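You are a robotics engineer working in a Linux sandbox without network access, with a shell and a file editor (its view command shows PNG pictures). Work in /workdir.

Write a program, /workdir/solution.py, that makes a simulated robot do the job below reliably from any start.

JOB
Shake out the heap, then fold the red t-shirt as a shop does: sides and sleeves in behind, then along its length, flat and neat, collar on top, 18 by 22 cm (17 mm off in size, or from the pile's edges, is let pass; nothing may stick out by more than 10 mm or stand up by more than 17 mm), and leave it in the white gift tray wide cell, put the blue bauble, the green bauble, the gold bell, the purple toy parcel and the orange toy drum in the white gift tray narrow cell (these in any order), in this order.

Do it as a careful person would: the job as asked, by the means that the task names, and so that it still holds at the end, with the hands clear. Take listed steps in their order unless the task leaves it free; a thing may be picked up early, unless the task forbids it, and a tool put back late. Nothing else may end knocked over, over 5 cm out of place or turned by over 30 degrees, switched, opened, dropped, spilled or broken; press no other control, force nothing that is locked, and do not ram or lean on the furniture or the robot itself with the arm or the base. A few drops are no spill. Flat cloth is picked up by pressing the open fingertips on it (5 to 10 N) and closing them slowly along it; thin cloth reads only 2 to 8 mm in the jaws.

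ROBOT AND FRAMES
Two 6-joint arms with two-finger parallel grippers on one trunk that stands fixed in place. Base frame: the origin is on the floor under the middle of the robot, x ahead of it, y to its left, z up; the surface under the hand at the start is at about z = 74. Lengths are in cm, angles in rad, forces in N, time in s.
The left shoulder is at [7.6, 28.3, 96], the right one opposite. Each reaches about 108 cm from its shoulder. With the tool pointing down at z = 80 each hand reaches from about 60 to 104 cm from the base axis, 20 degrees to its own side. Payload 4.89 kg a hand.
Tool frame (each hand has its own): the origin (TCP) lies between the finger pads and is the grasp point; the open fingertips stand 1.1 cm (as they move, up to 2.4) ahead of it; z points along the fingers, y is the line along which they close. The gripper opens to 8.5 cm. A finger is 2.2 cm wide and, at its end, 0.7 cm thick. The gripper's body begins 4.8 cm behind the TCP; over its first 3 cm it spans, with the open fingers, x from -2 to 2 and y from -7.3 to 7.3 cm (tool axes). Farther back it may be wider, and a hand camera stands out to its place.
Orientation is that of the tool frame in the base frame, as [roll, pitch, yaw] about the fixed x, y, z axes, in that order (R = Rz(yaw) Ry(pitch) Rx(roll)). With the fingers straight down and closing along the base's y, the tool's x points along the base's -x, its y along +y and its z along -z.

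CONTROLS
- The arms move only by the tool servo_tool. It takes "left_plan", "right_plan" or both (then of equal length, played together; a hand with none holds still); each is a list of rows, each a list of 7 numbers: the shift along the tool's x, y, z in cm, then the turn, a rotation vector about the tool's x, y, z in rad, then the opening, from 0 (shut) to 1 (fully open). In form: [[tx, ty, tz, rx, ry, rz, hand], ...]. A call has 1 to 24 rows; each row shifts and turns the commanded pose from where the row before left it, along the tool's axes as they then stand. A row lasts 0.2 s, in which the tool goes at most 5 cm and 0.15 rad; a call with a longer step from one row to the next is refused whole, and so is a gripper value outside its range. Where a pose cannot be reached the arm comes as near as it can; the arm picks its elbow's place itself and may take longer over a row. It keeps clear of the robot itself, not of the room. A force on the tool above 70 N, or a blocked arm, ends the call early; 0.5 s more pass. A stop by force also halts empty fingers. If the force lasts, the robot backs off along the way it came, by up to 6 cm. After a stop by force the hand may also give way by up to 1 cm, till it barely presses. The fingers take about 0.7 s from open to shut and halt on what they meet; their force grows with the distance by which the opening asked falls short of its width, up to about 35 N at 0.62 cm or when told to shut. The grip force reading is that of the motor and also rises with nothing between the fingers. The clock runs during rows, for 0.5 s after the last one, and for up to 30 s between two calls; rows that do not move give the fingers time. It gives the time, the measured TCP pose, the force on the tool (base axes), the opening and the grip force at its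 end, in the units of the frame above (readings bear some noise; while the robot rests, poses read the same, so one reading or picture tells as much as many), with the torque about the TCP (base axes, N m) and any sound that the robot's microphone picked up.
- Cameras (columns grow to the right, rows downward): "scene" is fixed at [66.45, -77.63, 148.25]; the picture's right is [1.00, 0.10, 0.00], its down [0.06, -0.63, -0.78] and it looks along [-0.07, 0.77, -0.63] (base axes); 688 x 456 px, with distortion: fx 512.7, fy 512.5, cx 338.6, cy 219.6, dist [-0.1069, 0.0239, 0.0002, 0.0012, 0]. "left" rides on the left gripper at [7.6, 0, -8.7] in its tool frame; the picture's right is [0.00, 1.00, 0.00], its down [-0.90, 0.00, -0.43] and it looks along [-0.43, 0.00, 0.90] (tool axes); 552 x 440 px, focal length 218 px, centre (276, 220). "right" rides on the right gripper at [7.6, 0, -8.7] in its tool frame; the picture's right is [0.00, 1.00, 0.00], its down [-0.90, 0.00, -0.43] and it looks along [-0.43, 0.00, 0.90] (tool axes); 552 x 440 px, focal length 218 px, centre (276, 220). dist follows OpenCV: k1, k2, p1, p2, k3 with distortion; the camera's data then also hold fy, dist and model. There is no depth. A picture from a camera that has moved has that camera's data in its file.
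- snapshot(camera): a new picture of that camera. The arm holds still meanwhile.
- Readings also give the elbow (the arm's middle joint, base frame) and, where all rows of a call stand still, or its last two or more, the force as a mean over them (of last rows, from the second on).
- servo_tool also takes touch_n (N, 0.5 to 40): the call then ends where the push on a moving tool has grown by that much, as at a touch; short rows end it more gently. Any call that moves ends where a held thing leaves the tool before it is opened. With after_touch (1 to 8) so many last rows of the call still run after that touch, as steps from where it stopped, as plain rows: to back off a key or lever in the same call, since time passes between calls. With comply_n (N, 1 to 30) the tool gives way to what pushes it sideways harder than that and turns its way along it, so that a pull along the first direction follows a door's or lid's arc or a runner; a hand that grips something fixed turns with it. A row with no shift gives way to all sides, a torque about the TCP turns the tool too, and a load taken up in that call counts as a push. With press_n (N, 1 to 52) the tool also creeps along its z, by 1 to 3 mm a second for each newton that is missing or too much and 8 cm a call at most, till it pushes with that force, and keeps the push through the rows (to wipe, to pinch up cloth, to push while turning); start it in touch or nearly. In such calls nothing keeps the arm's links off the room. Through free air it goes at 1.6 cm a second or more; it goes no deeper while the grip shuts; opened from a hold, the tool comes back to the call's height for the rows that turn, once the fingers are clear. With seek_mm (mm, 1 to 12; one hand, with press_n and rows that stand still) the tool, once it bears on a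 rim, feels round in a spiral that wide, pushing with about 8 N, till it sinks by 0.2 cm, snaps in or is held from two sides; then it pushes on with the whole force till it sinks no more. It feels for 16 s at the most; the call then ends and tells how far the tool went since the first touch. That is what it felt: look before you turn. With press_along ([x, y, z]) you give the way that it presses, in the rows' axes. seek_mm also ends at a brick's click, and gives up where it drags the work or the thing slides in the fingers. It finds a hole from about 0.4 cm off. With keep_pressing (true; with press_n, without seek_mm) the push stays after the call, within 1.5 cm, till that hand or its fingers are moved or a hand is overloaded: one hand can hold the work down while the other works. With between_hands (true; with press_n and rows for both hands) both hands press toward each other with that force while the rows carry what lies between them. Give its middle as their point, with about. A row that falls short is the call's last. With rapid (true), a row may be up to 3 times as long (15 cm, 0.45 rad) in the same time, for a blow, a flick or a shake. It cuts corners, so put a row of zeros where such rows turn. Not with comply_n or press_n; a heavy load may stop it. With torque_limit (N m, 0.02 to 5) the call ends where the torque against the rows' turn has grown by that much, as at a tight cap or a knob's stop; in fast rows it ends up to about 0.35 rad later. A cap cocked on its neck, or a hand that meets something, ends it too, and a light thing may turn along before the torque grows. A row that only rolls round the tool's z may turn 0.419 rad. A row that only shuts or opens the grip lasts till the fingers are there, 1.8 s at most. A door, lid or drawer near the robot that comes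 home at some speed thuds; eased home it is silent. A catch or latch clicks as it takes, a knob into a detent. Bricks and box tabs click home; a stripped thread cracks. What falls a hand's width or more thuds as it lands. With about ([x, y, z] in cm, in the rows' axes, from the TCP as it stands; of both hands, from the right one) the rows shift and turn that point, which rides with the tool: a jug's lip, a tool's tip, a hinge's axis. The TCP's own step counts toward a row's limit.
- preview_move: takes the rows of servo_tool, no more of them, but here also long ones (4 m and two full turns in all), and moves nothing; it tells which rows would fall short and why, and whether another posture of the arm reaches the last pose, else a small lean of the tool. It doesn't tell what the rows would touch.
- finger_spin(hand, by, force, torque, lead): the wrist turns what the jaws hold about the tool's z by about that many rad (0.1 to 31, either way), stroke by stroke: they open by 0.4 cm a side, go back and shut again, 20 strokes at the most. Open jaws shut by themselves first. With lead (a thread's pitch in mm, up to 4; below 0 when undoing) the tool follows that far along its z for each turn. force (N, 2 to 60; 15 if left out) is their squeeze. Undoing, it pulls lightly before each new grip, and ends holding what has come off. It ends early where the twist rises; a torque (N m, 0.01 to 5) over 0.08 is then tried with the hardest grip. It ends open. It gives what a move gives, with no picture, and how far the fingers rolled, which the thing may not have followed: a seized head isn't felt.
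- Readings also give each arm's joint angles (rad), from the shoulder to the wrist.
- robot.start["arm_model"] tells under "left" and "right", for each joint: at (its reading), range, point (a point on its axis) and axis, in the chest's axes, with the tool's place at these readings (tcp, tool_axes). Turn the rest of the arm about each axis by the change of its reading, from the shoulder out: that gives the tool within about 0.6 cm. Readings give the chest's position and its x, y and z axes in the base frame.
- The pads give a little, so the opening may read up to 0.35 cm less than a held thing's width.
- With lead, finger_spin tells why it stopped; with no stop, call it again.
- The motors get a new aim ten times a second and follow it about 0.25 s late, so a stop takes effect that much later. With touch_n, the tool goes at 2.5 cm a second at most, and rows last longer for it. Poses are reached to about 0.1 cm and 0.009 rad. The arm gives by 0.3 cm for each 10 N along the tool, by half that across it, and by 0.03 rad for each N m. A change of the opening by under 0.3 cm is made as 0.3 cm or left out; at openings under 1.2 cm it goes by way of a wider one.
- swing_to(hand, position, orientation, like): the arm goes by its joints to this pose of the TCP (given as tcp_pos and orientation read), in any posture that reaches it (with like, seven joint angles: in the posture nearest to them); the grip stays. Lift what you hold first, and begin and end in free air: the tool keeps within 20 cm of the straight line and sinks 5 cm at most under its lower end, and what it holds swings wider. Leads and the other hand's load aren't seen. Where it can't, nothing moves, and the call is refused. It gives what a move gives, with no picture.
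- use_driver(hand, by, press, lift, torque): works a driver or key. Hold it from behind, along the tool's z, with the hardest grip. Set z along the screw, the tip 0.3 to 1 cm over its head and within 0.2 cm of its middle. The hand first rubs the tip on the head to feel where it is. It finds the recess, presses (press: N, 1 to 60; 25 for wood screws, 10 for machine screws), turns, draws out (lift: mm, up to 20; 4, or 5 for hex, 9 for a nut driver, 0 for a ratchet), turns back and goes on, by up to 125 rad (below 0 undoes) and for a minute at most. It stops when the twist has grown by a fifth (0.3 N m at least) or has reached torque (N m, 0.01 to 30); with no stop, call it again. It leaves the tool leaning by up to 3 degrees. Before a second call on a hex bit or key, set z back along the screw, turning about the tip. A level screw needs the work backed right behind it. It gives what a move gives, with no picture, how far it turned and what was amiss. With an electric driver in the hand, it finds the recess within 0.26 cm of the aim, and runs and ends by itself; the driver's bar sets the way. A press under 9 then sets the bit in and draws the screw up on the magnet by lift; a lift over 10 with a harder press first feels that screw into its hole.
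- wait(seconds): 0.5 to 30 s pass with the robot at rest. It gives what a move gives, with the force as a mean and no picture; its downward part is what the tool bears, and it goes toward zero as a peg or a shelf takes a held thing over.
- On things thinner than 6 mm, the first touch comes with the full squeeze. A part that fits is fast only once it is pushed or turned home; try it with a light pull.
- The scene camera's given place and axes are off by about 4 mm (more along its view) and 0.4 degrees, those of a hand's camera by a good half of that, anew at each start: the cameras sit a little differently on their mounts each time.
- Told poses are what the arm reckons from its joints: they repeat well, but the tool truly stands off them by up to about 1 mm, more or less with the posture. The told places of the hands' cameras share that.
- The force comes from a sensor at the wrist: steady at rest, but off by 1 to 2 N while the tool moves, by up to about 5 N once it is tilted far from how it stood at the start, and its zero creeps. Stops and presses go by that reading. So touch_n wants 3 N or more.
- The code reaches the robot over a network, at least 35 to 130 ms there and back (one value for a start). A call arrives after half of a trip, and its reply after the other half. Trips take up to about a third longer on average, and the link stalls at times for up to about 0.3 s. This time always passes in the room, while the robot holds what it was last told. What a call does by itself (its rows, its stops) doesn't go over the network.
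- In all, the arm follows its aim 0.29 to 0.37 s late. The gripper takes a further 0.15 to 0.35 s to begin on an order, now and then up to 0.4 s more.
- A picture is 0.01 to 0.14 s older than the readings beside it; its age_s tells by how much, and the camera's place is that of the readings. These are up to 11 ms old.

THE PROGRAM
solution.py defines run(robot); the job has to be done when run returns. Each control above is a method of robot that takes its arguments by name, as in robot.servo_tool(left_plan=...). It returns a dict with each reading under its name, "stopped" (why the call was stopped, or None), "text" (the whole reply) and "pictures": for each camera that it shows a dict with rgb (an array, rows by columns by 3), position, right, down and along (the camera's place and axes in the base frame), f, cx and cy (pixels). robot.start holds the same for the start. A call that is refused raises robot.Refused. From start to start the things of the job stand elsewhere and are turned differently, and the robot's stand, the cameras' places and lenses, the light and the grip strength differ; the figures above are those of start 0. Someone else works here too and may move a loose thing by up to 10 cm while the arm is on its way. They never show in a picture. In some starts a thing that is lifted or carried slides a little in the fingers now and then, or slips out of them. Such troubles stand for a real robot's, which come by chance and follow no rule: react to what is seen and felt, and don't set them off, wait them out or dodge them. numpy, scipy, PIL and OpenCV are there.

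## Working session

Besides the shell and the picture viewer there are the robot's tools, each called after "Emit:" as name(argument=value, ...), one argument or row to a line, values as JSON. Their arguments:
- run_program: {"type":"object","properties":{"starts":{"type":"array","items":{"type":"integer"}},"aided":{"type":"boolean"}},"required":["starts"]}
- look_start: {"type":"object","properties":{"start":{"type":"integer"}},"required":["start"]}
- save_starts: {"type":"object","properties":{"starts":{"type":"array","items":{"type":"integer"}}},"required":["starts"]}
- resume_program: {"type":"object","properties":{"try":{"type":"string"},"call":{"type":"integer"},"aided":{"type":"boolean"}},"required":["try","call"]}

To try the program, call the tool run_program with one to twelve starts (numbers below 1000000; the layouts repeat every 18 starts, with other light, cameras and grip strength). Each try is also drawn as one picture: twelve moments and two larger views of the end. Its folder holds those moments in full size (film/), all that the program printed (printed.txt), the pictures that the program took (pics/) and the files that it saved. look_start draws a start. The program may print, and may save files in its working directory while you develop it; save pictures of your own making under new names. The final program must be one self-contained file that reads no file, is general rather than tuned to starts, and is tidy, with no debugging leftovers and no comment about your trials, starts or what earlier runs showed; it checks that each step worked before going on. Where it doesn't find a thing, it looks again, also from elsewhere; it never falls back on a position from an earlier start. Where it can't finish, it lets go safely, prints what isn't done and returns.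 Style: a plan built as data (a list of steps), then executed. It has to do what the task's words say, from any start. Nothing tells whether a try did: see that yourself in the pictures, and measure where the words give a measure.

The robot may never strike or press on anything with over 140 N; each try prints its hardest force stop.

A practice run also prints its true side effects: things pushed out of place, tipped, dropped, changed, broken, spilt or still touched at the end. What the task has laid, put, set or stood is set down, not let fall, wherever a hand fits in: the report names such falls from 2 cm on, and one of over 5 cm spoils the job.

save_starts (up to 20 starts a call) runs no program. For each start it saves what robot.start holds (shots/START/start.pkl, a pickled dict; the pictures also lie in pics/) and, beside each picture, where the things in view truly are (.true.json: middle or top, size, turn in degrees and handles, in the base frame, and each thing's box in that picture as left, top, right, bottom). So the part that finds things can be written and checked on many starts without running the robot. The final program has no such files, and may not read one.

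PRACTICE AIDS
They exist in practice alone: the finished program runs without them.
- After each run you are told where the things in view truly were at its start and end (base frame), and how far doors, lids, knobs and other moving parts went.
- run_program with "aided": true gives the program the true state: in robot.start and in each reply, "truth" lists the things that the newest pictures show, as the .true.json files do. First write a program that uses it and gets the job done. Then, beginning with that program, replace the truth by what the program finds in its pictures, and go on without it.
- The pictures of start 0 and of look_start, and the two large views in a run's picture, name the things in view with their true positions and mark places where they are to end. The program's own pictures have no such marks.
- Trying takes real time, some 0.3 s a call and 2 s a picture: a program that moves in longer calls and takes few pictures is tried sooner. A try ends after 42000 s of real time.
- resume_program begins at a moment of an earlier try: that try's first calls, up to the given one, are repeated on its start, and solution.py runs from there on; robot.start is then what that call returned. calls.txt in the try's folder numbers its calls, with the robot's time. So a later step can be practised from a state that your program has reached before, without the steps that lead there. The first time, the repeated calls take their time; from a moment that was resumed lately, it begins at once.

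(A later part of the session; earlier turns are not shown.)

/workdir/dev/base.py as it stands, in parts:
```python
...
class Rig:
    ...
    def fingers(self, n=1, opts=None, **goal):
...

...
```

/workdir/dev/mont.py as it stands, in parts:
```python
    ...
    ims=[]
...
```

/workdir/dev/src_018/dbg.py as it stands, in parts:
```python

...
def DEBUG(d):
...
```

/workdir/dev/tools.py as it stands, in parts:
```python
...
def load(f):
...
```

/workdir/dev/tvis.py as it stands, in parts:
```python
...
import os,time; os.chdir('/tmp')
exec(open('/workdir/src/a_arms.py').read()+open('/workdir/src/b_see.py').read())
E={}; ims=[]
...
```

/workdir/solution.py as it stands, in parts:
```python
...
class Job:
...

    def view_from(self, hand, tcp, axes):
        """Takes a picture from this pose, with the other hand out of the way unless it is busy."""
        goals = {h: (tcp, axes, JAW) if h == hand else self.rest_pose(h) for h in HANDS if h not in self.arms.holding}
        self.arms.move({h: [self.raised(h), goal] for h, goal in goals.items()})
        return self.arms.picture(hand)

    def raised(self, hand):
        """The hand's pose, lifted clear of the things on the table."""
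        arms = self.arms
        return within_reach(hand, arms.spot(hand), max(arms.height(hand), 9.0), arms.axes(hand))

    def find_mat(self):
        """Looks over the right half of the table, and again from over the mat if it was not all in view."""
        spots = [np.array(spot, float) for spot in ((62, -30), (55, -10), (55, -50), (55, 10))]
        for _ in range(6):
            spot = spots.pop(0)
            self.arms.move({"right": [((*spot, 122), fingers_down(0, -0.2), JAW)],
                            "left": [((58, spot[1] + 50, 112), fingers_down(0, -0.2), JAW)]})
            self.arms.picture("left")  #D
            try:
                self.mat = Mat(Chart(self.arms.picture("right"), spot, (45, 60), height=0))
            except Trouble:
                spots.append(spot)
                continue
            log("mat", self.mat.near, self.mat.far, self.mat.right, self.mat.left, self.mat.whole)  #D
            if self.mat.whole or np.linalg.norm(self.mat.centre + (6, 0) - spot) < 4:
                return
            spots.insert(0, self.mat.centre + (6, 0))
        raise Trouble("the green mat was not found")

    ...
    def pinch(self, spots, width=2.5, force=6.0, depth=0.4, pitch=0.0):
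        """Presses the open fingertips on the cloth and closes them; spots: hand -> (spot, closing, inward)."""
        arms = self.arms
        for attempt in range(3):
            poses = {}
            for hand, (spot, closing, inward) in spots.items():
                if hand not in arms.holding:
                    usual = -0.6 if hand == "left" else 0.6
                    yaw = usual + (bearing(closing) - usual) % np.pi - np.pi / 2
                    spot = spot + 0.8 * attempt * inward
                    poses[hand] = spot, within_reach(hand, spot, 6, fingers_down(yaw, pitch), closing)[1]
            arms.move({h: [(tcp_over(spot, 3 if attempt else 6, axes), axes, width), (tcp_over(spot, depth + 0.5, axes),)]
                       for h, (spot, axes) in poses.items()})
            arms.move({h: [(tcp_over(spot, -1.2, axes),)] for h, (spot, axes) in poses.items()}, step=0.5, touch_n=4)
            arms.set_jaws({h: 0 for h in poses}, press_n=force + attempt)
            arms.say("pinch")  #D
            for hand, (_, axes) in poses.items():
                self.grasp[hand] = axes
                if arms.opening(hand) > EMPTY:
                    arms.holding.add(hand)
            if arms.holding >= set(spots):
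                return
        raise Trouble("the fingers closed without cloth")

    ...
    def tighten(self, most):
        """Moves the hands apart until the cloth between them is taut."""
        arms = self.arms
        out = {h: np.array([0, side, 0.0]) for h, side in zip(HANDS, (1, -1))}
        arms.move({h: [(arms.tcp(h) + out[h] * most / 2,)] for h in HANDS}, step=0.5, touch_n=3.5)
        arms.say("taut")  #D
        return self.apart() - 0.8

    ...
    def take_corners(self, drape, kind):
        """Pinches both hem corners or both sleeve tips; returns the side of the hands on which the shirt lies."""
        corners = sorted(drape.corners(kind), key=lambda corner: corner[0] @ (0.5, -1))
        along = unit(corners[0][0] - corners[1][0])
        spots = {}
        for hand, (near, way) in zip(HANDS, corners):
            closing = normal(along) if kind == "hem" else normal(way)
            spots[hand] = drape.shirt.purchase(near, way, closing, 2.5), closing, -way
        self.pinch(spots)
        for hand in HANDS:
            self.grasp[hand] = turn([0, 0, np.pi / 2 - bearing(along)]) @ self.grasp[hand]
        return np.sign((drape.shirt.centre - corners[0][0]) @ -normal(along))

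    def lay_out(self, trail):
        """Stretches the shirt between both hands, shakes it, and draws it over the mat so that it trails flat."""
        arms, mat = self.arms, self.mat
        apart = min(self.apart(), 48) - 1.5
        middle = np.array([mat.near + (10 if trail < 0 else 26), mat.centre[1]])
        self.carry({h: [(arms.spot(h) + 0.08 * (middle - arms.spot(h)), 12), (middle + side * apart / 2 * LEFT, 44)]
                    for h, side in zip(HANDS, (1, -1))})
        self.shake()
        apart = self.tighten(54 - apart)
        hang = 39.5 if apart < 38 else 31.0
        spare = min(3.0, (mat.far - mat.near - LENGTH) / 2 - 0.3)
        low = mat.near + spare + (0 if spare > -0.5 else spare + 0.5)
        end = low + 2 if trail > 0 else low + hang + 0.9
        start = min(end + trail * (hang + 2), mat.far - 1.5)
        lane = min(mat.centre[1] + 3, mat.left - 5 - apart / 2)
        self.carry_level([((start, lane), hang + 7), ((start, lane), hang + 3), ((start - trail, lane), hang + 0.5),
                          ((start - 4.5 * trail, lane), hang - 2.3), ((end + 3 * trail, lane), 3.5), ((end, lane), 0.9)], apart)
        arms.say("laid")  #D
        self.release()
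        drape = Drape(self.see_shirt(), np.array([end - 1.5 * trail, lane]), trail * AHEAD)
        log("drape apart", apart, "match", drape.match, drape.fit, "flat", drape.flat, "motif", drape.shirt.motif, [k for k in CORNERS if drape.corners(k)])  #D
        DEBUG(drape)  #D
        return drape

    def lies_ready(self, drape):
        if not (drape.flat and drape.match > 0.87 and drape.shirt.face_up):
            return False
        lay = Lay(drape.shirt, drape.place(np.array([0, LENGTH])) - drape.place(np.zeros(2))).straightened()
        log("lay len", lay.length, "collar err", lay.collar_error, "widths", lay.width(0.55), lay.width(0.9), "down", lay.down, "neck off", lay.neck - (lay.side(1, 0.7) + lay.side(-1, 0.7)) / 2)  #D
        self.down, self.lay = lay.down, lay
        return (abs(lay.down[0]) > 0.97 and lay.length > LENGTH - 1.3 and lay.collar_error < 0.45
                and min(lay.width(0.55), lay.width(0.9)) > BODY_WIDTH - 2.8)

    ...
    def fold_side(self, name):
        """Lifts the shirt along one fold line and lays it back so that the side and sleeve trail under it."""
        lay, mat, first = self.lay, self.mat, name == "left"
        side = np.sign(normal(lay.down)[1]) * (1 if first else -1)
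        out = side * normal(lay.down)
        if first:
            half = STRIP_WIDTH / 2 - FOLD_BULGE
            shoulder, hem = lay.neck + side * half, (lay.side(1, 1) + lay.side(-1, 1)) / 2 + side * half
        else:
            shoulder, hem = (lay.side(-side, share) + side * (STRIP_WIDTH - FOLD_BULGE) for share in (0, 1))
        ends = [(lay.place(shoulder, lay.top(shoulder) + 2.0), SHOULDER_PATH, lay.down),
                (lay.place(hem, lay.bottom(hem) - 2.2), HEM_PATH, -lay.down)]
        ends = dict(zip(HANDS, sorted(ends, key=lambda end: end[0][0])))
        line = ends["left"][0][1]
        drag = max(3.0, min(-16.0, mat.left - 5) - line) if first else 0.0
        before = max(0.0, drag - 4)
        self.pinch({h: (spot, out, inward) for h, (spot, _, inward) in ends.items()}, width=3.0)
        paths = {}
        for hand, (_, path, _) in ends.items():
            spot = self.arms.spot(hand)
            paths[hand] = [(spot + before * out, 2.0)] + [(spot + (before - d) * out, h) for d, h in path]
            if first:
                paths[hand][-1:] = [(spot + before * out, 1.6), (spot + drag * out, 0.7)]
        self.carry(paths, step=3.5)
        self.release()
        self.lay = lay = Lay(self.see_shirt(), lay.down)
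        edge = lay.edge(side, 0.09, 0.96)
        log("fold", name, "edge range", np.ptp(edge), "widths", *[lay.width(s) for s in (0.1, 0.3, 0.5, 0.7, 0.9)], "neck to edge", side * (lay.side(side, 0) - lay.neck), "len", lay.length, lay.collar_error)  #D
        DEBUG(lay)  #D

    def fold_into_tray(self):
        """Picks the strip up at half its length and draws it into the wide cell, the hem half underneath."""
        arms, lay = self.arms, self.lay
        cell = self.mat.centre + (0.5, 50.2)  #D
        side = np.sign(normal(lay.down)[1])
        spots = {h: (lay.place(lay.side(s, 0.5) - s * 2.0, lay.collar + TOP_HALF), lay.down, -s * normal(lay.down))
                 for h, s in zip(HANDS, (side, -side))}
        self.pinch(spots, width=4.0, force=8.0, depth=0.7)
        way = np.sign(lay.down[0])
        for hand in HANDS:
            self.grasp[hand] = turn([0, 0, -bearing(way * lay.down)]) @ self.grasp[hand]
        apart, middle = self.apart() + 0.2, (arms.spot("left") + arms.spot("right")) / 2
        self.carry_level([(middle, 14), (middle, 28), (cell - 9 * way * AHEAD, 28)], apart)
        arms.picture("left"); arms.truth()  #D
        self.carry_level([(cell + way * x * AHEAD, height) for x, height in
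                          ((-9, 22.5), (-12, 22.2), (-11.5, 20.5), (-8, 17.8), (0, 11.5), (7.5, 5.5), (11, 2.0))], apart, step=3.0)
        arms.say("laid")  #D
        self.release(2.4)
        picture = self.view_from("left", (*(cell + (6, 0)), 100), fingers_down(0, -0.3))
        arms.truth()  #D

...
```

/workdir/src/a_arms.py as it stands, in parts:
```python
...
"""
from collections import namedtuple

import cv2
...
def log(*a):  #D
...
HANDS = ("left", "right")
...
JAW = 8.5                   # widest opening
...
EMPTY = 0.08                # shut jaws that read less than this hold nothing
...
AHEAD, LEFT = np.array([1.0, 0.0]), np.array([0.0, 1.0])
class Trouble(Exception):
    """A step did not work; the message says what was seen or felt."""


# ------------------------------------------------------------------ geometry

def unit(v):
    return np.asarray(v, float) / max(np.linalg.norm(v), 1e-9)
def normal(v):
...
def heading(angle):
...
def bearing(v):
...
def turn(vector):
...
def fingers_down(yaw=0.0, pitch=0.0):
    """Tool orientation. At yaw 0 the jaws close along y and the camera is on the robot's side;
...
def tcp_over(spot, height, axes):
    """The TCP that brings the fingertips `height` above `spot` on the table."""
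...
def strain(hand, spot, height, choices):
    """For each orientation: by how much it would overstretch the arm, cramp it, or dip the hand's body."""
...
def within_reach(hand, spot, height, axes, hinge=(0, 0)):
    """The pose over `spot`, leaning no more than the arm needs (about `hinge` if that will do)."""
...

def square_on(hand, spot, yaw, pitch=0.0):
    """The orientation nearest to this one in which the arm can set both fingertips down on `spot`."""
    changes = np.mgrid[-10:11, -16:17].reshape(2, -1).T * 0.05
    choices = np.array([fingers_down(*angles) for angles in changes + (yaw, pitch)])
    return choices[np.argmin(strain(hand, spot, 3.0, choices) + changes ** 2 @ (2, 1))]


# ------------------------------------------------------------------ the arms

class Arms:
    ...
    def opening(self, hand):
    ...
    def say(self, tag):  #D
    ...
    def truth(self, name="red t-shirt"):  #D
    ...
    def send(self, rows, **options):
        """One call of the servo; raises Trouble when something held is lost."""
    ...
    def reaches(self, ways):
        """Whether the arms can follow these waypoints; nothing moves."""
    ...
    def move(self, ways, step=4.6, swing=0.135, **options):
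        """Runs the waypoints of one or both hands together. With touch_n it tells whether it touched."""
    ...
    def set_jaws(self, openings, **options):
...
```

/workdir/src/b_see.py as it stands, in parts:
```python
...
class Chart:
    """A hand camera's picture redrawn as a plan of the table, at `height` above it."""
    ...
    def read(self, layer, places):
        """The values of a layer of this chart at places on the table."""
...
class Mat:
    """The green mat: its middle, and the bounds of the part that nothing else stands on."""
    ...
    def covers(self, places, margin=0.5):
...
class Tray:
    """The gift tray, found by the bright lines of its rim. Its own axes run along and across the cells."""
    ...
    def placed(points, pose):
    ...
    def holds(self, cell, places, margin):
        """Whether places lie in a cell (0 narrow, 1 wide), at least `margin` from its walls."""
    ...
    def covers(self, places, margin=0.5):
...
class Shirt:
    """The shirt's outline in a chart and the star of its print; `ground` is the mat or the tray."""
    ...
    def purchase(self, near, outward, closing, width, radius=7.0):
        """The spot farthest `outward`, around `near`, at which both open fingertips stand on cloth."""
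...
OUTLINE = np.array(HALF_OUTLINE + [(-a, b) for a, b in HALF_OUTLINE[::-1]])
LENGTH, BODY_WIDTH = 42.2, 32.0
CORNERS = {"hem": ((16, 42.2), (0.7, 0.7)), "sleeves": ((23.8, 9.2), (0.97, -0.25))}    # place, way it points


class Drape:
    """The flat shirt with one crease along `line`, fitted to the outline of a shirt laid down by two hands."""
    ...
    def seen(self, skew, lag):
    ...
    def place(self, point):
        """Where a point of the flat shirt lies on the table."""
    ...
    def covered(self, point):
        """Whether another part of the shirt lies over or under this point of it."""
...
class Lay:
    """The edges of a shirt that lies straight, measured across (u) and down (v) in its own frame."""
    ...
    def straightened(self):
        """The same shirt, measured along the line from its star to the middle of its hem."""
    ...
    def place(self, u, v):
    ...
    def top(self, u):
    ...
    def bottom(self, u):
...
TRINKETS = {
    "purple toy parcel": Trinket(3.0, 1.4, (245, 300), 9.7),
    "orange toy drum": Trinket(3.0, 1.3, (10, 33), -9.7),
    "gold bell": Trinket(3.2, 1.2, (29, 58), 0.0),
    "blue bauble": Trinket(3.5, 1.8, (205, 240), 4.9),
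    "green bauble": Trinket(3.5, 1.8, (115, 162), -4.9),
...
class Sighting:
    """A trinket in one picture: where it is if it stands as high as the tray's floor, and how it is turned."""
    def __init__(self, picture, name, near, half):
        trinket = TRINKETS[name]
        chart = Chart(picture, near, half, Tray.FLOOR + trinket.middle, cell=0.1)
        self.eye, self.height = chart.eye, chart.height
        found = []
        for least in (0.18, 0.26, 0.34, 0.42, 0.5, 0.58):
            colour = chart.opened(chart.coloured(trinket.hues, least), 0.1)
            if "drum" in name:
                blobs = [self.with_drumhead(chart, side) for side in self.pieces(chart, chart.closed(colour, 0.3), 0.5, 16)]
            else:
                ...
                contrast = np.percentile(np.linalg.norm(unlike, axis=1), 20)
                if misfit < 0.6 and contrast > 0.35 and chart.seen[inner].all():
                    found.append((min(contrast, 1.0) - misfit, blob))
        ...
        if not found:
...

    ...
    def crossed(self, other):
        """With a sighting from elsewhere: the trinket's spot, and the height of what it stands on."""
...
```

```bash
cd /workdir && python3 - <<'E'
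s=open('src/b_see.py').read()
s=s.replace("for least in (0.18, 0.26, 0.34, 0.42, 0.5, 0.58):","for least in np.arange(0.42 if trinket.hues[1] < 60 else 0.18, 0.6, 0.08):")
s=s.replace("contrast > 0.35","contrast > 0.28")
s=s.replace('''LENGTH, BODY_WIDTH = 42.2, 32.0
''','''LENGTH, BODY_WIDTH = 42.2, 32.0
PRINT_FOOT = np.array([0, 20.5])
''')
open('src/b_see.py','w').write(s)
s=open('src/a_arms.py').read()
a=s.index("def square_on"); b=s.index("# ------------------------------------------------------------------ the arms")
s=s[:a]+'''def square_on(hand, spot, yaw, pitch):
    """The yaw and pitch nearest to these with which the arm can set both fingertips down on `spot`."""
    changes = np.mgrid[-10:11, -16:17].reshape(2, -1).T * 0.05
    choices = np.array([fingers_down(*angles) for angles in changes + (yaw, pitch)])
    return changes[np.argmin(strain(hand, spot, 3.0, choices) + changes ** 2 @ (2, 1))] + (yaw, pitch)


'''+s[b:]
s=s.replace('''    """A step did not work; the message says what was seen or felt."""
''','''    """A step did not work; the message says what was seen or felt."""


class Untidy(Trouble):
    """A step was carried out, but its result is not as neat as it should be."""
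''')
open('src/a_arms.py','w').write(s)
E
cat > src/c_cloth.py <<'E'


# ------------------------------------------------------------------ the workplace

class Workplace(Arms):
    """The arms at the table: knows where the mat and the tray are, and how to get a view."""

    def __init__(self, robot):
        super().__init__(robot)
        self.mat = self.tray = None

    def raised(self, hand):
        """The hand's pose, lifted clear of the things on the table."""
        return within_reach(hand, self.spot(hand), max(self.height(hand), 9.0), self.axes(hand))

    def go(self, poses):
        """Takes empty hands to these poses, opening them on the way."""
        ways = {h: [self.raised(h), (*pose, JAW)] for h, pose in poses.items()
                if np.linalg.norm(self.tcp(h) - pose[0]) > 0.5 or not np.allclose(self.axes(h), pose[1], atol=0.03)}
        if ways:
            self.move(ways)

    def rest_pose(self, hand):
        if hand == "left":
            return (*(self.mat.centre + (6, 47)), 104), fingers_down(0, -0.3)
        return (*(self.mat.centre + (-2, -6)), 106), fingers_down()

    def view_from(self, hand, tcp, axes):
        """Takes a picture from this pose, with the other hand at rest unless it holds something."""
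        self.go({h: (tcp, axes) if h == hand else self.rest_pose(h) for h in HANDS if h not in self.holding})
        return self.picture(hand)

    def find_mat(self):
        """Looks over the right half of the table, and again from over the mat if it was not all in view."""
        spots = [np.array(spot, float) for spot in ((62, -30), (55, -10), (55, -50), (55, 10))]
        for _ in range(6):
            spot = spots.pop(0)
            self.go({"right": ((*spot, 122), fingers_down(0, -0.2)),
                     "left": ((58, spot[1] + 50, 112), fingers_down(0, -0.2))})
            try:
                self.mat = Mat(Chart(self.picture("right"), spot, (45, 60), height=0))
            except Trouble:
                spots.append(spot)
                continue
            log("mat", self.mat.near, self.mat.far, self.mat.right, self.mat.left, self.mat.whole)  #D
            if self.mat.whole or np.linalg.norm(self.mat.centre + (6, 0) - spot) < 4:
                return
            spots.insert(0, self.mat.centre + (6, 0))
        raise Trouble("the green mat was not found")

    def find_tray(self):
        """Looks for the tray to the left of the mat; returns the picture that shows it."""
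        tcp, axes = self.rest_pose("left")
        for shift in ((0, 0, 0), (0, 0, 12), (10, 10, 8), (-6, 14, 8), (4, -10, 8)):
            picture = self.view_from("left", np.add(tcp, shift), axes)
            try:
                self.tray = Tray(picture, np.add(tcp, shift)[:2] - (5, 0))
                log("tray", self.tray.pose, self.tray.score, self.tray.shown)  #D
                return picture
            except Trouble:
                continue
        raise Trouble("the gift tray was not found")

    def see_shirt(self):
        """The shirt as it lies on the mat."""
        middle = np.array([self.mat.near + 24, self.mat.centre[1]])
        for shift in ((7, 0), (10, 12), (4, -12)):
            picture = self.view_from("right", (*(middle + shift), 117), fingers_down(0, -0.22))
            self.truth()  #D
            try:
                return Shirt(Chart(picture, middle, (34, 42)), self.mat)
            except Trouble:
                continue
        raise Trouble("the shirt is not on the mat")

    def see_pile(self):
        """The shirt as it lies in the tray."""
        picture = self.find_tray()
        self.truth()  #D
        return Shirt(Chart(picture, self.tray.wide, (24, 24), height=1.8), self.tray)


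# ------------------------------------------------------------------ the shirt

# Where to pinch, the line along which the fingers close, the way to shift if they close empty,
# the turn about the vertical after lifting, and the (spot, height) path that must be in reach afterwards.
Grip = namedtuple("Grip", "spot closing inward twist path", defaults=(0.0, ()))

STRIP_WIDTH = 17.5          # the side folds give a little when the strip is lifted
TOP_SHARE = 0.465           # the strip is picked up this far down from the collar
# A side fold as (inward from the fold line, height): up until the flap hangs, then out so that it trails.
SHOULDER_PATH = [(3, 5), (8, 11), (14.5, 17.5), (16.5, 17.5), (16.5, 14), (13, 11.5), (10, 9), (5.5, 5.2), (2.5, 3)]
HEM_PATH = [(2, 4), (6, 8), (11, 12.5), (13, 13), (13, 11), (11, 8.5), (10, 6.5), (5.5, 5.2), (2.5, 3)]
# The last fold as (from the cell's middle toward the fold, height): both halves touch down, then trail.
TRAY_PATH = [(-9, 22.5), (-12, 22.2), (-11.5, 20.5), (-8, 17.8), (0, 11.5), (7, 5.5), (8.6, 2.0)]


class Folder:
    """The steps that concern the shirt. Each checks its result and raises Trouble if that is not right."""

    def __init__(self, work):
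        self.work = work
        self.grasp = {}             # the hands at work on the cloth, and the orientation each tries to keep
        self.drape = None           # the shirt as it was last laid down
        self.lay = None             # its edges, once it lies flat

    # ---- handling cloth

    @staticmethod
    def stance(hand, grip, pitch):
        """The hand's orientation for the pinch and for carrying, with its camera turned from the other hand."""
        usual = (-0.4 if hand == "left" else 0.4) - grip.twist / 2
        yaw, lean = square_on(hand, grip.spot, usual + (bearing(grip.closing) - usual) % np.pi - np.pi / 2, pitch)
        return fingers_down(yaw, lean), fingers_down(yaw + grip.twist, pitch)

    def choose(self, options, pitch):
        """The first of the options (hand -> Grip) that the arms can reach, and their stances for it."""
        for grips in options:
            stances = {h: self.stance(h, grip, pitch) for h, grip in grips.items()}
            ways = {h: [self.work.raised(h)] + [(tcp_over(grips[h].spot, height, axes), axes) for height in (13, 0.3)]
                    for h, (axes, _) in stances.items()}
            onward = self.along({h: grip.path for h, grip in grips.items()}, {h: stances[h][1] for h in grips})
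            if self.work.reaches({h: ways[h] + onward[h] for h in grips}):
                return grips, stances
        raise Trouble("the cloth is out of reach")

    def pinch(self, options, width=2.5, force=6.0, pitch=0.0):
        """Presses the open fingertips on the cloth and closes them; returns the option that was taken."""
        work = self.work
        grips, stances = self.choose(options, pitch)
        self.grasp.update({h: stances[h][1] for h in grips})
        for attempt in range(3):
            poses = {h: (grip.spot + 0.8 * attempt * grip.inward, stances[h][0])
                     for h, grip in grips.items() if h not in work.holding}
            work.move({h: [work.raised(h), (tcp_over(spot, 9 if attempt else 13, axes), axes, width), (tcp_over(spot, 5.2, axes),)]
                       for h, (spot, axes) in poses.items()})
            work.move({h: [(tcp_over(spot, -1.2, axes),)] for h, (spot, axes) in poses.items()}, step=0.5, touch_n=4)
            work.set_jaws({h: 0 for h in poses}, press_n=force + attempt)
            work.say("pinch")  #D
            work.holding |= {h for h in poses if work.opening(h) > EMPTY}
            if work.holding >= set(grips):
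                return grips
        raise Trouble("the fingers closed without cloth")

    @staticmethod
    def along(paths, grasp):
        """Poses for paths of (spot, height), the hands leaning where their reach needs it."""
        ways = {h: [] for h in paths}
        for points in zip(*paths.values()):
            hinge = unit(np.subtract(points[0][0], points[-1][0]))
            for h, (spot, height) in zip(paths, points):
                ways[h].append(within_reach(h, spot, height, grasp[h], hinge))
        return ways

    def carry(self, paths, step=4.3):
        """Takes the fingertips along paths of (spot, height)."""
        work = self.work
        points = {h: np.array([[*spot, height] for spot, height in [(work.spot(h), work.height(h)), *path]])
                  for h, path in paths.items()}
        counts = np.ceil(np.max([np.linalg.norm(np.diff(p, axis=0), axis=1) for p in points.values()], 0) / step + 1e-6)
        shares = np.concatenate([leg + np.arange(1, n + 1) / n for leg, n in enumerate(counts)])
        points = {h: np.array([np.interp(shares, np.arange(len(p)), c) for c in p.T]).T for h, p in points.items()}
        work.move(self.along({h: [(row[:2], row[2]) for row in p] for h, p in points.items()}, self.grasp), step=4.9)

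    def carry_level(self, path, span, step=4.3):
        """Carries with `span` from the right hand to the left; the path is that of their middle."""
        self.carry({h: [(spot + side * span / 2, height) for spot, height in path] for h, side in zip(HANDS, (1, -1))}, step)

    def span(self):
        return self.work.spot("left") - self.work.spot("right")

    def shake(self, stroke=7.0):
        work = self.work
        work.send({h: [[*(work.axes(h).T @ (0, 0, way * stroke)), 0, 0, 0, 0] for way in (-1, 1) * 3] + [[0] * 7]
                   for h in work.holding}, rapid=True)

    def tighten(self, most):
        """Moves the hands apart until the cloth between them is taut."""
        work = self.work
        work.move({h: [(work.tcp(h) + (0, side * most / 2, 0),)] for h, side in zip(HANDS, (1, -1))}, step=0.5, touch_n=3.5)
        work.say("taut")  #D

    def release(self, width=2.4):
        if self.grasp:
            self.work.set_jaws({h: width for h in self.grasp})
        self.grasp = {}

    def let_go(self):
        """Lowers onto the mat whatever cloth is still held, and opens the hands."""
        work = self.work
        for _ in range(2):
            if not (work.holding and self.grasp):
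                break
            middle, goal = np.mean([work.spot(h) for h in self.grasp], 0), work.mat.centre + (0, 8)
            path = [(goal, 3)] if work.mat.covers(middle, 5.0) else [(middle, 48), (goal, 48), (goal, 3)]
            try:
                self.carry({h: [(spot + work.spot(h) - middle, height) for spot, height in path] for h in self.grasp})
                break
            except Trouble:
                continue
        self.release(3.0)

    # ---- shaking out and spreading

    def shake_out(self):
        """Hangs the shirt from one tip and shakes it, takes the end that hung lowest too, and lays it down."""
        work, mat = self.work, self.work.mat
        try:
            shirt, lift = work.see_shirt(), 14
        except Trouble:
            shirt, lift = work.see_pile(), 56
            work.go({"left": work.parked()})
        tips = shirt.tips()
        if self.drape:
            tips.sort(key=lambda tip: -tip[1] @ self.drape.trail)
        self.drape = None
        self.pinch(({"right": grip} for grip in self.tip_grips(shirt, tips)), width=3.0)
        lane = mat.near + 18
        self.carry({"right": [(work.spot("right"), lift), ((lane, mat.centre[1] + 8), max(lift, 45)), ((lane, mat.left - 8), 58)]})
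        self.shake()
        work.truth()  #D
        self.carry({"right": [((lane, mat.left - 9), 52), ((lane, mat.right + 3), 9)]})
        picture = work.view_from("left", (lane, mat.left - 5, 104), fingers_down(-np.pi / 2, 0.2))
        shirt = Shirt(Chart(picture, (lane, mat.left - 16), (24, 24)), mat)
        tip = shirt.points[np.argmax(np.linalg.norm(shirt.points - work.spot("right"), axis=1))]
        way = unit(tip - shirt.points[np.linalg.norm(shirt.points - tip, axis=1) < 5].mean(0))
        log("end", tip, way)  #D
        self.pinch(({"left": grip} for grip in self.tip_grips(shirt, [(tip, way), (tip, LEFT)])), width=3.0)
        self.lay_out(-1, hang=31)

    @staticmethod
    def tip_grips(shirt, tips):
        for tip, way in tips:
            try:
                yield Grip(shirt.purchase(tip, way, normal(way), 2.4), normal(way), -way)
            except Trouble:
                continue

    def take_corners(self, kind):
        """Pinches both hem corners or both sleeve tips; returns the side of the hands on which the shirt lies."""
        shirt, options = self.drape.shirt, []
        corners = sorted(self.drape.corners(kind), key=lambda corner: corner[0] @ (0.5, -1))
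        for pair in (corners, corners[::-1]):
            along = unit(pair[0][0] - pair[1][0])
            twist = bearing(along[::-1])
            if abs(twist) < 2.2:
                options.append({})
                for hand, (near, way) in zip(HANDS, pair):
                    closing = normal(along if kind == "hem" else way)
                    options[-1][hand] = Grip(shirt.purchase(near, way, closing, 2.5), closing, -way, twist)
        self.pinch(options)
        return np.sign((self.work.spot("left") - shirt.centre) @ normal(self.span()))

    def lay_out(self, trail, hang):
        """Stretches the shirt between both hands, shakes it, and draws it over the mat so that it trails flat."""
        work, mat = self.work, self.work.mat
        apart = min(np.linalg.norm(self.span()), 48) - 1.5
        middle = np.array([mat.near + (12 if trail < 0 else 26), mat.centre[1]])
        self.carry({h: [(work.spot(h) + 0.08 * (middle - work.spot(h)), 12), (middle + side * apart / 2 * LEFT, 44)]
                    for h, side in zip(HANDS, (1, -1))})
        self.shake()
        self.tighten(54 - apart)
        apart, depth = np.linalg.norm(self.span()) - 0.8, hang + 4
        spare = np.clip((mat.far - mat.near - depth) / 2, -2.5, 3)
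        low = np.clip(56 - depth / 2, mat.near + spare, max(mat.near + spare, mat.far - depth - 1))
        end = low + 2 if trail > 0 else low + depth - 3
        start = np.clip(end + trail * (hang + 2), mat.near + 0.5, mat.far - 1.5)
        lane = min(mat.centre[1] + 3, mat.left - 5 - apart / 2)
        self.carry_level([(np.array([x, lane]), height) for x, height in (
            (start, hang + 7), (start, hang + 3), (start - trail, hang + 0.5), (start - 4.5 * trail, hang - 2.3),
            (end + 3 * trail, 3.8), (end, 1.6))], apart * LEFT)
        work.say("laid")  #D
        self.release(2.6)
        self.drape = drape = Drape(work.see_shirt(), np.array([end - 1.5 * trail, lane]), trail * AHEAD)
        log("drape t=%.0f apart" % work.reading["clock"], apart, "trail", trail, "match", drape.match, drape.fit, "flat", drape.flat, "print", drape.shirt.print_area, [k for k in CORNERS if drape.corners(k)])  #D
        DEBUG(drape)  #D

    def lies_ready(self):
        """Whether the shirt lies flat, straight and face up."""
        drape = self.drape
        if not (drape.flat and drape.match > 0.87 and drape.shirt.star is not None):
            return False
        self.lay = lay = Lay(drape.shirt, drape.place(np.array([0, LENGTH])) - drape.place(np.zeros(2))).straightened()
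        log("lay len", lay.length, "collar err", lay.collar_error, "widths", lay.width(0.55), lay.width(0.9), "down", lay.down, "neck off", lay.neck - (lay.side(1, 0.6) + lay.side(-1, 0.6)) / 2, "star v", lay.star - lay.collar)  #D
        return (abs(lay.down[0]) > 0.97 and lay.length > LENGTH - 1.0 and lay.collar_error < 0.45
                and min(lay.width(0.55), lay.width(0.9)) > BODY_WIDTH - 2.8)

    def spread(self):
        """Takes the shirt by better corners and lays it down again until it lies flat and face up."""
        turned = False
        for _ in range(7):
            drape = self.drape
            if self.lies_ready():
                return
            face_down = not turned and drape.shirt.print_area < 1.5 and not drape.covered(PRINT_FOOT)
            kinds = [kind for kind in (("sleeves", "hem") if face_down else ("hem", "sleeves")) if drape.corners(kind)]
            if drape.match < 0.84 or not kinds:
                raise Trouble("no pair of corners lies free")
            turned = face_down and len(kinds) == 2
            log("round", kinds[0], "turn" * turned)  #D
            side = self.take_corners(kinds[0])
            self.drape = None
            self.lay_out(-side if turned else side, hang=40 if kinds[0] == "hem" else 31)
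        raise Trouble("the shirt will not lie flat")

    # ---- folding

    @staticmethod
    def fold_options(ends, out, drag):
        """Ways to share a side fold between the hands; `drag` draws the shirt outward as well."""
        for before in sorted({max(0.0, drag - 4), drag}):
            grips = []
            for spot, path, inward in sorted(ends, key=lambda end: end[0][0]):
                path = [(0, 2.0), *path, (0, 1.6), (before - drag, 1.0)]
                grips.append(Grip(spot, out, inward, path=[(spot + (before - d) * out, height) for d, height in path]))
            yield dict(zip(HANDS, grips))
            yield dict(zip(HANDS, grips[::-1]))

    def fold_side(self, name):
        """Lifts the shirt along one fold line and lays it back so that the side and sleeve trail under it."""
        work, lay, first = self.work, self.lay, name == "left"
        self.drape = None
        side = np.sign(normal(lay.down)[1]) * (1 if first else -1)
        if first:
            shoulder, hem = np.array([lay.neck, (lay.side(1, 1) + lay.side(-1, 1)) / 2]) + side * STRIP_WIDTH / 2
        else:
            shoulder, hem = (lay.side(-side, share) + side * STRIP_WIDTH for share in (0, 1))
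        ends = [(lay.place(shoulder, lay.top(shoulder) + 2.0), SHOULDER_PATH, lay.down),
                (lay.place(hem, lay.bottom(hem) - 2.2), HEM_PATH, -lay.down)]
        drag = max(5.0, min(-16.0, work.mat.left - 8) - ends[0][0][1]) if first else 0.0
        grips = self.pinch(self.fold_options(ends, side * normal(lay.down), drag), width=3.0)
        self.carry({h: [(spot + work.spot(h) - grip.spot, height) for spot, height in grip.path]
                    for h, grip in grips.items()}, step=3.5)
        self.release()
        self.lay = lay = Lay(work.see_shirt(), lay.down)
        edge, widths = lay.edge(side, 0.09, 0.96), [lay.width(share) for share in (0.1, 0.3, 0.5, 0.7, 0.9)]
        crooked = np.ptp(edge - np.polyval(np.polyfit(range(len(edge)), edge, 1), range(len(edge))))
        off_centre = abs(side * (lay.side(side, 0.3) - lay.neck) - STRIP_WIDTH / 2)
        log("fold t=%.0f" % work.reading["clock"], name, "edge range", np.ptp(edge), crooked, "widths", *widths, "neck to edge", side * (lay.side(side, 0.3) - lay.neck), "len", lay.length, lay.collar_error, "star v", lay.star - lay.collar)  #D
        DEBUG(lay)  #D
        if crooked > 1.5 or off_centre > 1.4 or abs(lay.length - LENGTH - 1) > 2.2:
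            raise Untidy("the fold is not straight")
        if not first and np.abs(np.subtract(widths, STRIP_WIDTH)).max() > 1.2:
            raise Untidy(f"the strip is {min(widths):.1f} to {max(widths):.1f} cm wide")

    def fold_into_tray(self):
        """Picks the strip up at half its length and draws it into the wide cell, the hem half underneath."""
        work, lay = self.work, self.lay
        work.find_tray()
        way, side = np.sign(lay.down[0]), np.sign(normal(lay.down)[1])
        twist = bearing(work.tray.along) - bearing(way * lay.down)
        self.pinch([{h: Grip(lay.place(lay.side(s, 0.5) - s * 4.3, lay.collar + TOP_SHARE * lay.length), lay.down, np.zeros(2), twist)
                     for h, s in zip(HANDS, (side, -side))}], width=7.0, force=8.0, pitch=0.4)
        apart, middle = np.linalg.norm(self.span()) + 0.2, work.spot("right") + self.span() / 2
        self.carry_level([(middle, 14), (middle, 31), (work.tray.wide - 9 * way * work.tray.along, 31)], apart * normal(work.tray.along))
        try:
            moved = Tray(work.picture("left"), work.tray.centre)
            log("tray again", moved.pose, moved.score, moved.shown)  #D
            if np.linalg.norm(moved.wide - work.tray.wide) > 1.2:
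                work.tray = moved
        except Trouble:
            print("The cloth hides the tray; going by the look just before.")
        onward, across = way * work.tray.along, normal(work.tray.along)
        self.carry_level([(work.tray.wide + x * onward, height) for x, height in [(-9, 28), *TRAY_PATH]], apart * across, step=3.0)
        work.say("laid")  #D
        self.release()
        self.pat([work.tray.wide + 9.5 * onward + y * across for y in (-6.5, 0, 6.5)])
        self.check_pile()

    def pat(self, spots):
        """Presses the fold down where it stood up between the fingers."""
        work, axes = self.work, fingers_down()
        work.move({h: [(work.tcp(h) + (0, 0, 8),)] for h in HANDS})
        work.go({"right": work.rest_pose("right")})
        for spot in spots:
            work.move({"left": [(tcp_over(work.spot("left"), 7, work.axes("left")),), (tcp_over(spot, 7, axes), axes, 2.0),
                                (tcp_over(spot, 5, axes),)]})
            work.move({"left": [(tcp_over(spot, 0.3, axes),)]}, step=0.5, touch_n=6)
        work.move({"left": [(tcp_over(work.spot("left"), 9, axes),)]})

    def check_pile(self):
        """Measures the folded shirt in the tray."""
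        shirt = self.work.see_pile()
        if shirt.star is None or self.work.tray.holds(1, shirt.points, -0.3).mean() < 0.99:
            raise Trouble("the shirt does not lie face up in the wide cell")
        box = cv2.boxPoints(cv2.minAreaRect(shirt.points.astype(np.float32)))
        lay = Lay(shirt, max(box[1] - box[0], box[2] - box[1], key=np.linalg.norm))
        length, widths = lay.last - lay.first, [lay.width(share) for share in (0.15, 0.3, 0.5, 0.7, 0.85)]
        width = np.ptp(shirt.points @ normal(lay.down))
        log("pile t=%.0f len" % self.work.reading["clock"], length, "width", width, "widths", *widths, "star u", lay.neck, "axis", lay.down)  #D
        DEBUG(lay)  #D
        if abs(length - 22) > 1.5 or width > 19.6 or min(widths) < 16.0 or abs(lay.neck) > 1.5:
            raise Untidy(f"the pile measures {min(widths):.1f} to {width:.1f} by {length:.1f} cm")
E
cat > src/d_trinkets.py <<'E'


# ------------------------------------------------------------------ the trinkets

LOOKOUTS = [(6, -20), (-12, -22), (10, -42), (-10, -44), (14, -4)]       # the camera, from the tray's middle
CARRY_HEIGHT = 4.9          # of a trinket's foot: over the tray's rim and the other trinkets


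class Packer:
    """The steps that concern the trinkets; the right hand does them all."""

    def __init__(self, work):
        self.work = work
        self.spots = {}             # where the trinkets lay at the last look round
        self.origin = None          # where the one in the hand was picked up

    def look_round(self, wanted):
        """Finds the tray and the trinkets afresh, looking from further places until all `wanted` are seen."""
        work, axes, self.spots = self.work, fingers_down(np.pi / 2, 0.25), {}
        tray_seen = False
        for shift in LOOKOUTS:
            eye = work.tray.centre + shift
            work.go({"left": work.parked(), "right": ((*(eye + (0, 9.5)), 108), axes)})
            picture = work.picture("right")
            with suppress(Trouble):
                if not tray_seen:
                    work.tray, tray_seen = Tray(picture, work.tray.centre), True
            for name in set(TRINKETS) - set(self.spots):
                with suppress(Trouble):
                    self.spots[name] = Sighting(picture, name, eye + (-14, 20), (30, 25)).spot
            log("look t=%.0f" % work.reading["clock"], shift, "tray", tray_seen and work.tray.pose, work.tray.score, {n.split()[0]: np.round(s, 1).tolist() for n, s in sorted(self.spots.items())})  #D
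            if tray_seen and set(wanted) <= set(self.spots):
                return
        raise Trouble("not in view: " + ", ".join(set(wanted) - set(self.spots) or ["the gift tray"]))

    def packed(self, name):
        return name in self.spots and self.work.tray.holds(0, self.spots[name], 0.3)

    def sight(self, name):
        """From two close views: the trinket's spot, the height of what it stands on, and its turn."""
        work, axes, near, sightings = self.work, fingers_down(np.pi / 2), self.spots[name], []
        for shift in ((13, 2.6), (0, -2)):
            work.go({"right": (tcp_over(near + shift, 10.5, axes), axes)})
            sightings.append(Sighting(work.picture("right"), name, near, (9, 9)))
            near = sightings[-1].spot
        return *sightings[1].crossed(sightings[0]), sightings[1].yaw

    def clearance(self, name, places):
        """How far places are from the other trinkets and the tray's walls."""
        tray = self.work.tray
        gaps = [np.linalg.norm(places[:, None] - tray.placed(tray.LINES, tray.pose), axis=-1).min(1)]
        gaps += [np.linalg.norm(places - spot, axis=1) - 1.8 for other, spot in self.spots.items() if other != name]
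        return np.min(gaps, 0)

    def closing_line(self, name, spot, yaw):
        """The bearing along which to close: with room for the fingers, and square to the parcel's faces."""
        along = bearing(self.work.tray.along)
        if "parcel" in name:
            angles = along + (yaw - along + np.pi / 4) % (np.pi / 2) - np.pi / 4 + np.array([0, -np.pi / 2])
        else:
            angles = along + np.arange(-2.0, 1.1, 0.2)
        reach = TRINKETS[name].width / 2 + 1.5
        room = [self.clearance(name, spot + reach * np.array([heading(a), -heading(a)])).min() for a in angles]
        return angles[np.argmax(np.minimum(room, 1.5) - 0.1 * abs(angles - along))]

    def free_slot(self, name):
        """The trinket's own place in the narrow cell, or the roomiest one if that is taken."""
        tray, slots = self.work.tray, np.linspace(-9.7, 9.7, 49)
        places = tray.narrow + slots[:, None] * tray.along
        gaps = [np.linalg.norm(places - spot, axis=1) for other, spot in self.spots.items() if other != name]
        return places[np.argmax(np.min([*gaps, np.full(49, 4.7)], 0) - 0.1 * abs(slots - TRINKETS[name].slot))]

    def lower(self, spot, height, axes):
        """Lowers the fingertips toward `height` until they or what they hold touch something."""
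        return self.work.move({"right": [(tcp_over(spot, height, axes),)]}, step=0.4, touch_n=3.5)

    def pick(self, name):
        """Takes the trinket; returns how far the fingertips are above its foot."""
        work, width = self.work, TRINKETS[name].width
        spot, ground, yaw = self.sight(name)
        axes = fingers_down(self.closing_line(name, spot, yaw) + np.pi / 2)
        log("pick", name, spot, ground, "yaw %.0f" % np.degrees(yaw))  #D
        work.move({"right": [(tcp_over(spot, ground + 7, axes), axes, width + 1.7), (tcp_over(spot, ground + 4.6, axes),)]})
        if self.lower(spot, ground + (0.6 if ground > 1 else 0.1), axes):
            work.say("touched")  #D
            if work.height("right") > ground + 1.3:
                work.move({"right": [(tcp_over(spot, ground + 7, axes),)]})
                raise Trouble("the fingers met something beside it")
            work.move({"right": [(work.tcp("right") + (0, 0, 0.35),)]})
        work.set_jaws({"right": 0})
        work.say("gripped")  #D
        if not width - 1.2 < work.opening("right") < width + 0.9:
            self.open_and_rise()
            raise Trouble("the fingers did not close on it")
        work.holding.add("right")
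        self.origin = spot
        return work.height("right") - ground

    def open_and_rise(self):
        work, self.origin = self.work, None
        work.set_jaws({"right": max(work.opening("right"), 2.5) + 1.0})
        work.move({"right": [(work.tcp("right") + (0, 0, 2),)]}, step=1.0)
        work.move({"right": [(tcp_over(work.spot("right"), 10, work.axes("right")),)]})

    def set_down(self, spot, axes, lead):
        """Carries the trinket low to `spot` and lowers it till it touches; returns the height of its foot."""
        work = self.work
        height = max(work.height("right") + 0.8, CARRY_HEIGHT + lead)
        work.move({"right": [(tcp_over(work.spot("right"), height, work.axes("right")),), (tcp_over(spot, height, axes), axes)]}, step=3.0)
        self.lower(spot, lead - 0.6, axes)
        work.say("set")  #D
        return work.height("right") - lead

    def pack(self, name):
        """Sets one trinket down in the narrow cell and sees that it is there."""
        work = self.work
        if name not in self.spots:
            self.look_round([name])
        if not self.packed(name):
            lead = self.pick(name)
            slot, axes = self.free_slot(name), fingers_down(bearing(work.tray.along) + np.pi / 2)
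            if self.set_down(slot, axes, lead) > Tray.FLOOR + 1.2:
                raise Trouble("it met something above the cell's floor")
            self.open_and_rise()
            self.look_round([name])
        if not self.packed(name):
            raise Trouble("it does not lie in the narrow cell")

    def check_all(self):
        self.look_round(TRINKETS)
        astray = [name for name in TRINKETS if not self.packed(name)]
        if astray:
            raise Trouble("not in the narrow cell: " + ", ".join(astray))

    def let_go(self):
        """Takes a trinket that is still held back to where it was picked up."""
        work, self.spots = self.work, {}
        if self.origin is not None:
            if work.holding:
                with suppress(Trouble):
                    self.set_down(self.origin, work.axes("right"), lead=0.4)
            self.open_and_rise()
E
cat > src/z_main.py <<'E'


# ------------------------------------------------------------------ the plan

# After a failure the plan goes on from the step named in `back_to`, until the step's tries are used up.
Step = namedtuple("Step", "name action arguments back_to tries")


def make_plan(work, folder, packer):
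    first_trinket = "pack the " + next(iter(TRINKETS))
    return [
        Step("find the mat", work.find_mat, (), "find the mat", 2),
        Step("shake out the heap", folder.shake_out, (), "shake out the heap", 7),
        Step("spread the shirt", folder.spread, (), "shake out the heap", 7),
        Step("fold the left side in", folder.fold_side, ("left",), "shake out the heap", 3),
        Step("fold the right side in", folder.fold_side, ("right",), "shake out the heap", 3),
        Step("fold it into the wide cell", folder.fold_into_tray, (), "shake out the heap", 4),
        *(Step("pack the " + name, packer.pack, (name,), "pack the " + name, 6) for name in TRINKETS),
        Step("check the narrow cell", packer.check_all, (), first_trinket, 3),
    ]


def run(robot):
    work = Workplace(robot)
    folder, packer = Folder(work), Packer(work)
    plan = make_plan(work, folder, packer)
    plan = DEVPLAN(plan, work, folder, packer)  #D
    names, failures, index = [step.name for step in plan], Counter(), 0
    while index < len(plan):
        step = plan[index]
        try:
            step.action(*step.arguments)
            index += 1
        except Trouble as trouble:
            print(f"Could not {step.name}: {trouble}.")
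            log("TROUBLE t=%.0f" % work.reading["clock"], step.name, trouble)  #D
            for worker in (packer, folder):
                with suppress(Trouble):
                    worker.let_go()
            failures[step.name] += 1
            if work.reading["clock"] > DEV_CLOCK: failures[step.name] = 99  #D
            if failures[step.name] < step.tries:
                index = names.index(step.back_to)
            elif isinstance(trouble, Untidy):
                index += 1
            else:
                break
    with suppress(Trouble):
        work.move({h: [work.raised(h), within_reach(h, work.spot(h), 25, work.axes(h))] for h in HANDS})
    print("Not done: " + ", ".join(names[index:]) + "." if index < len(plan) else "The plan has run to its end.")
    log("END t=%.0f" % work.reading["clock"], names[index:])  #D
E
python3 - <<'E'
s=open('/workdir/src/a_arms.py').read()
s=s.replace("from collections import namedtuple\n","from collections import Counter, namedtuple\nfrom contextlib import suppress\n")
open('/workdir/src/a_arms.py','w').write(s)
s=open('/workdir/src/c_cloth.py').read()
s=s.replace('''    def view_from(self, hand, tcp, axes):''','''    def parked(self):
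        """A pose of the left hand that leaves the tray to the right one."""
        return (58, self.tray.centre[1] + 42, 112), fingers_down()

    def view_from(self, hand, tcp, axes):''')
open('/workdir/src/c_cloth.py','w').write(s)
E
cat > dev/build.sh <<'E'
# usage: build.sh [devplan file in src, default p_full.py]
cd /workdir/src; cat a_arms.py b_see.py c_cloth.py d_trinkets.py z_main.py dbg.py ${1:-p_full.py} > ../solution.py; python3 -c "import ast;ast.parse(open('/workdir/solution.py').read())"
E
cat > src/p_full.py <<'E'
DEV_CLOCK = 560
def DEVPLAN(plan, work, folder, packer):
    return plan
E
cat > src/p_trink.py <<'E'
DEV_CLOCK = 250
def DEVPLAN(plan, work, folder, packer):
    return [plan[0], Step("tray", work.find_tray, (), "tray", 1), Step("previews", previews, (work, folder), "previews", 1)] + plan[6:]
def previews(work, folder):
    mat = work.mat
    work.see_shirt()
    for down in (-1, 1):
        spare = np.clip((mat.far - mat.near - 44) / 2, -2.5, 3)
        low = np.clip(34, mat.near + spare, max(mat.near + spare, mat.far - 45))
        xs, xh = (low + 40, low + 2.2) if down < 0 else (low + 4, low + 41.8)
        y = mat.centre[1] + 3 + 8.75
        drag = max(5.0, min(-16.0, mat.left - 8) - y)
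        for name, line, out, dr in (("left", y, LEFT, drag), ("right", y + drag - 17.5, -LEFT, 0.0)):
            ends = [(np.array([xs, line]), SHOULDER_PATH, down * AHEAD), (np.array([xh, line]), HEM_PATH, -down * AHEAD)]
            res = []
            for option in folder.fold_options(ends, out, dr):
                try:
                    folder.choose([option], 0.0); res.append("ok")
                except Trouble:
                    res.append("--")
            log("PRE down", down, name, "x", xs, xh, "y", line, "drag", dr, res)
E
bash dev/build.sh p_trink.py; python3 -m pyflakes solution.py 2>/dev/null | head
```

```text
(no output)
```

```bash
cd /workdir && cat > dev/fake.py <<'E'
"""dry run: ideal servo, pictures replayed from files; catches plain coding slips"""
import sys,os,pickle,glob,time,traceback
sys.path.insert(0,'/workdir/dev'); os.chdir('/tmp')
from tools import load
exec(open('/workdir/solution.py').read())
R='/workdir/runs/018_start12/pics/'
class Fake:
    class Refused(Exception): pass
    def __init__(s):
        s.start=pickle.load(open('/workdir/shots/12/start.pkl','rb')); s.r=dict(s.start); s.n=0; s.thick=0.3
        s.q={'right':[R+f'{n:03d}_right.png' for n in (3,6,8,36,52,67,81,91,101)],
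             'left':[R+'021_left.png',R+'002_left.png',sorted(glob.glob('/workdir/runs/022_start12/pics/*left.png'))[-7],sorted(glob.glob('/workdir/runs/022_start12/pics/*left.png'))[-1]]}
    def snapshot(s,camera):
        if camera=='scene': return {}
        q=s.q[camera]; return {'pictures':{camera:load(q.pop(0) if q else R+'002_left.png')}}
    def preview_move(s,**k):
        assert all(len(v)<=24 for v in k.values()) and len({len(v) for v in k.values()})==1
        return {'text':'fine'}
    def servo_tool(s,**k):
        r=s.r=dict(s.r); r['stopped']=None; s.n+=1
        assert len({len(v) for n,v in k.items() if 'plan' in n})==1
        for h in HANDS:
            rows=k.get(h+'_plan')
            if not rows: continue
            assert len(rows)<=24
            if 'touch_n' in k: rows=rows[:-2]; r['stopped']='as much as was asked'
            p=np.array(r[h+'_tcp_pos'],float); R=Rotation.from_euler('xyz',r[h+'_orientation']).as_matrix()
            for w in rows:
                m=3 if k.get('rapid') else 1
                assert np.linalg.norm(w[:3])<=5*m and np.linalg.norm(w[3:6])<=.15*m,w
                p=p+R@w[:3]; R=R@turn(w[3:6])
            r[h+'_tcp_pos']=p.tolist(); r[h+'_orientation']=Rotation.from_matrix(R).as_euler('xyz').tolist(); r[h+'_opening']=max(s.thick,rows[-1][6]*8.5)
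        r['clock']+=0.2*len(rows)+0.6
        return r
open('log.txt','w')
f=Fake()
_pick=Packer.pick
def pick(self,name):
    f.thick=3.0; return _pick(self,name)
Packer.pick=pick
Sighting.crossed=lambda a,b:(a.spot,0.4)
_p=Packer.packed; seen=Counter()
def packed(self,name):
    _p(self,name); seen[name]+=1; return seen[name]>1
Packer.packed=packed
_S=Sighting.__init__
def S(self,picture,name,near,half):
    _S(self,load(R+'113_left.png' if 'green' not in name else R+'002_left.png'),name,(50,18),(20,20))
Sighting.__init__=S
t=time.time(); run(f); print('calls',f.n,'cpu',time.time()-t)
print(''.join(l[:210]+'\n' for l in open('log.txt').read().split('\n') if not l.startswith('   ')))
E
bash dev/build.sh; python3 dev/fake.py 2>&1 | tail -70
```

```text
Traceback (most recent call last):
  File "/workdir/dev/fake.py", line 50, in <module>
    t=time.time(); run(f); print('calls',f.n,'cpu',time.time()-t)
                   ~~~^^^
  File "<string>", line 1171, in run
  File "<string>", line 827, in shake_out
  File "<string>", line 634, in view_from
  File "<string>", line 621, in go
  File "<string>", line 204, in move
  File "<string>", line 154, in send
  File "/workdir/dev/fake.py", line 33, in servo_tool
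    r['clock']+=0.2*len(rows)+0.6
                    ~~~^^^^^^
TypeError: object of type 'NoneType' has no len()
```

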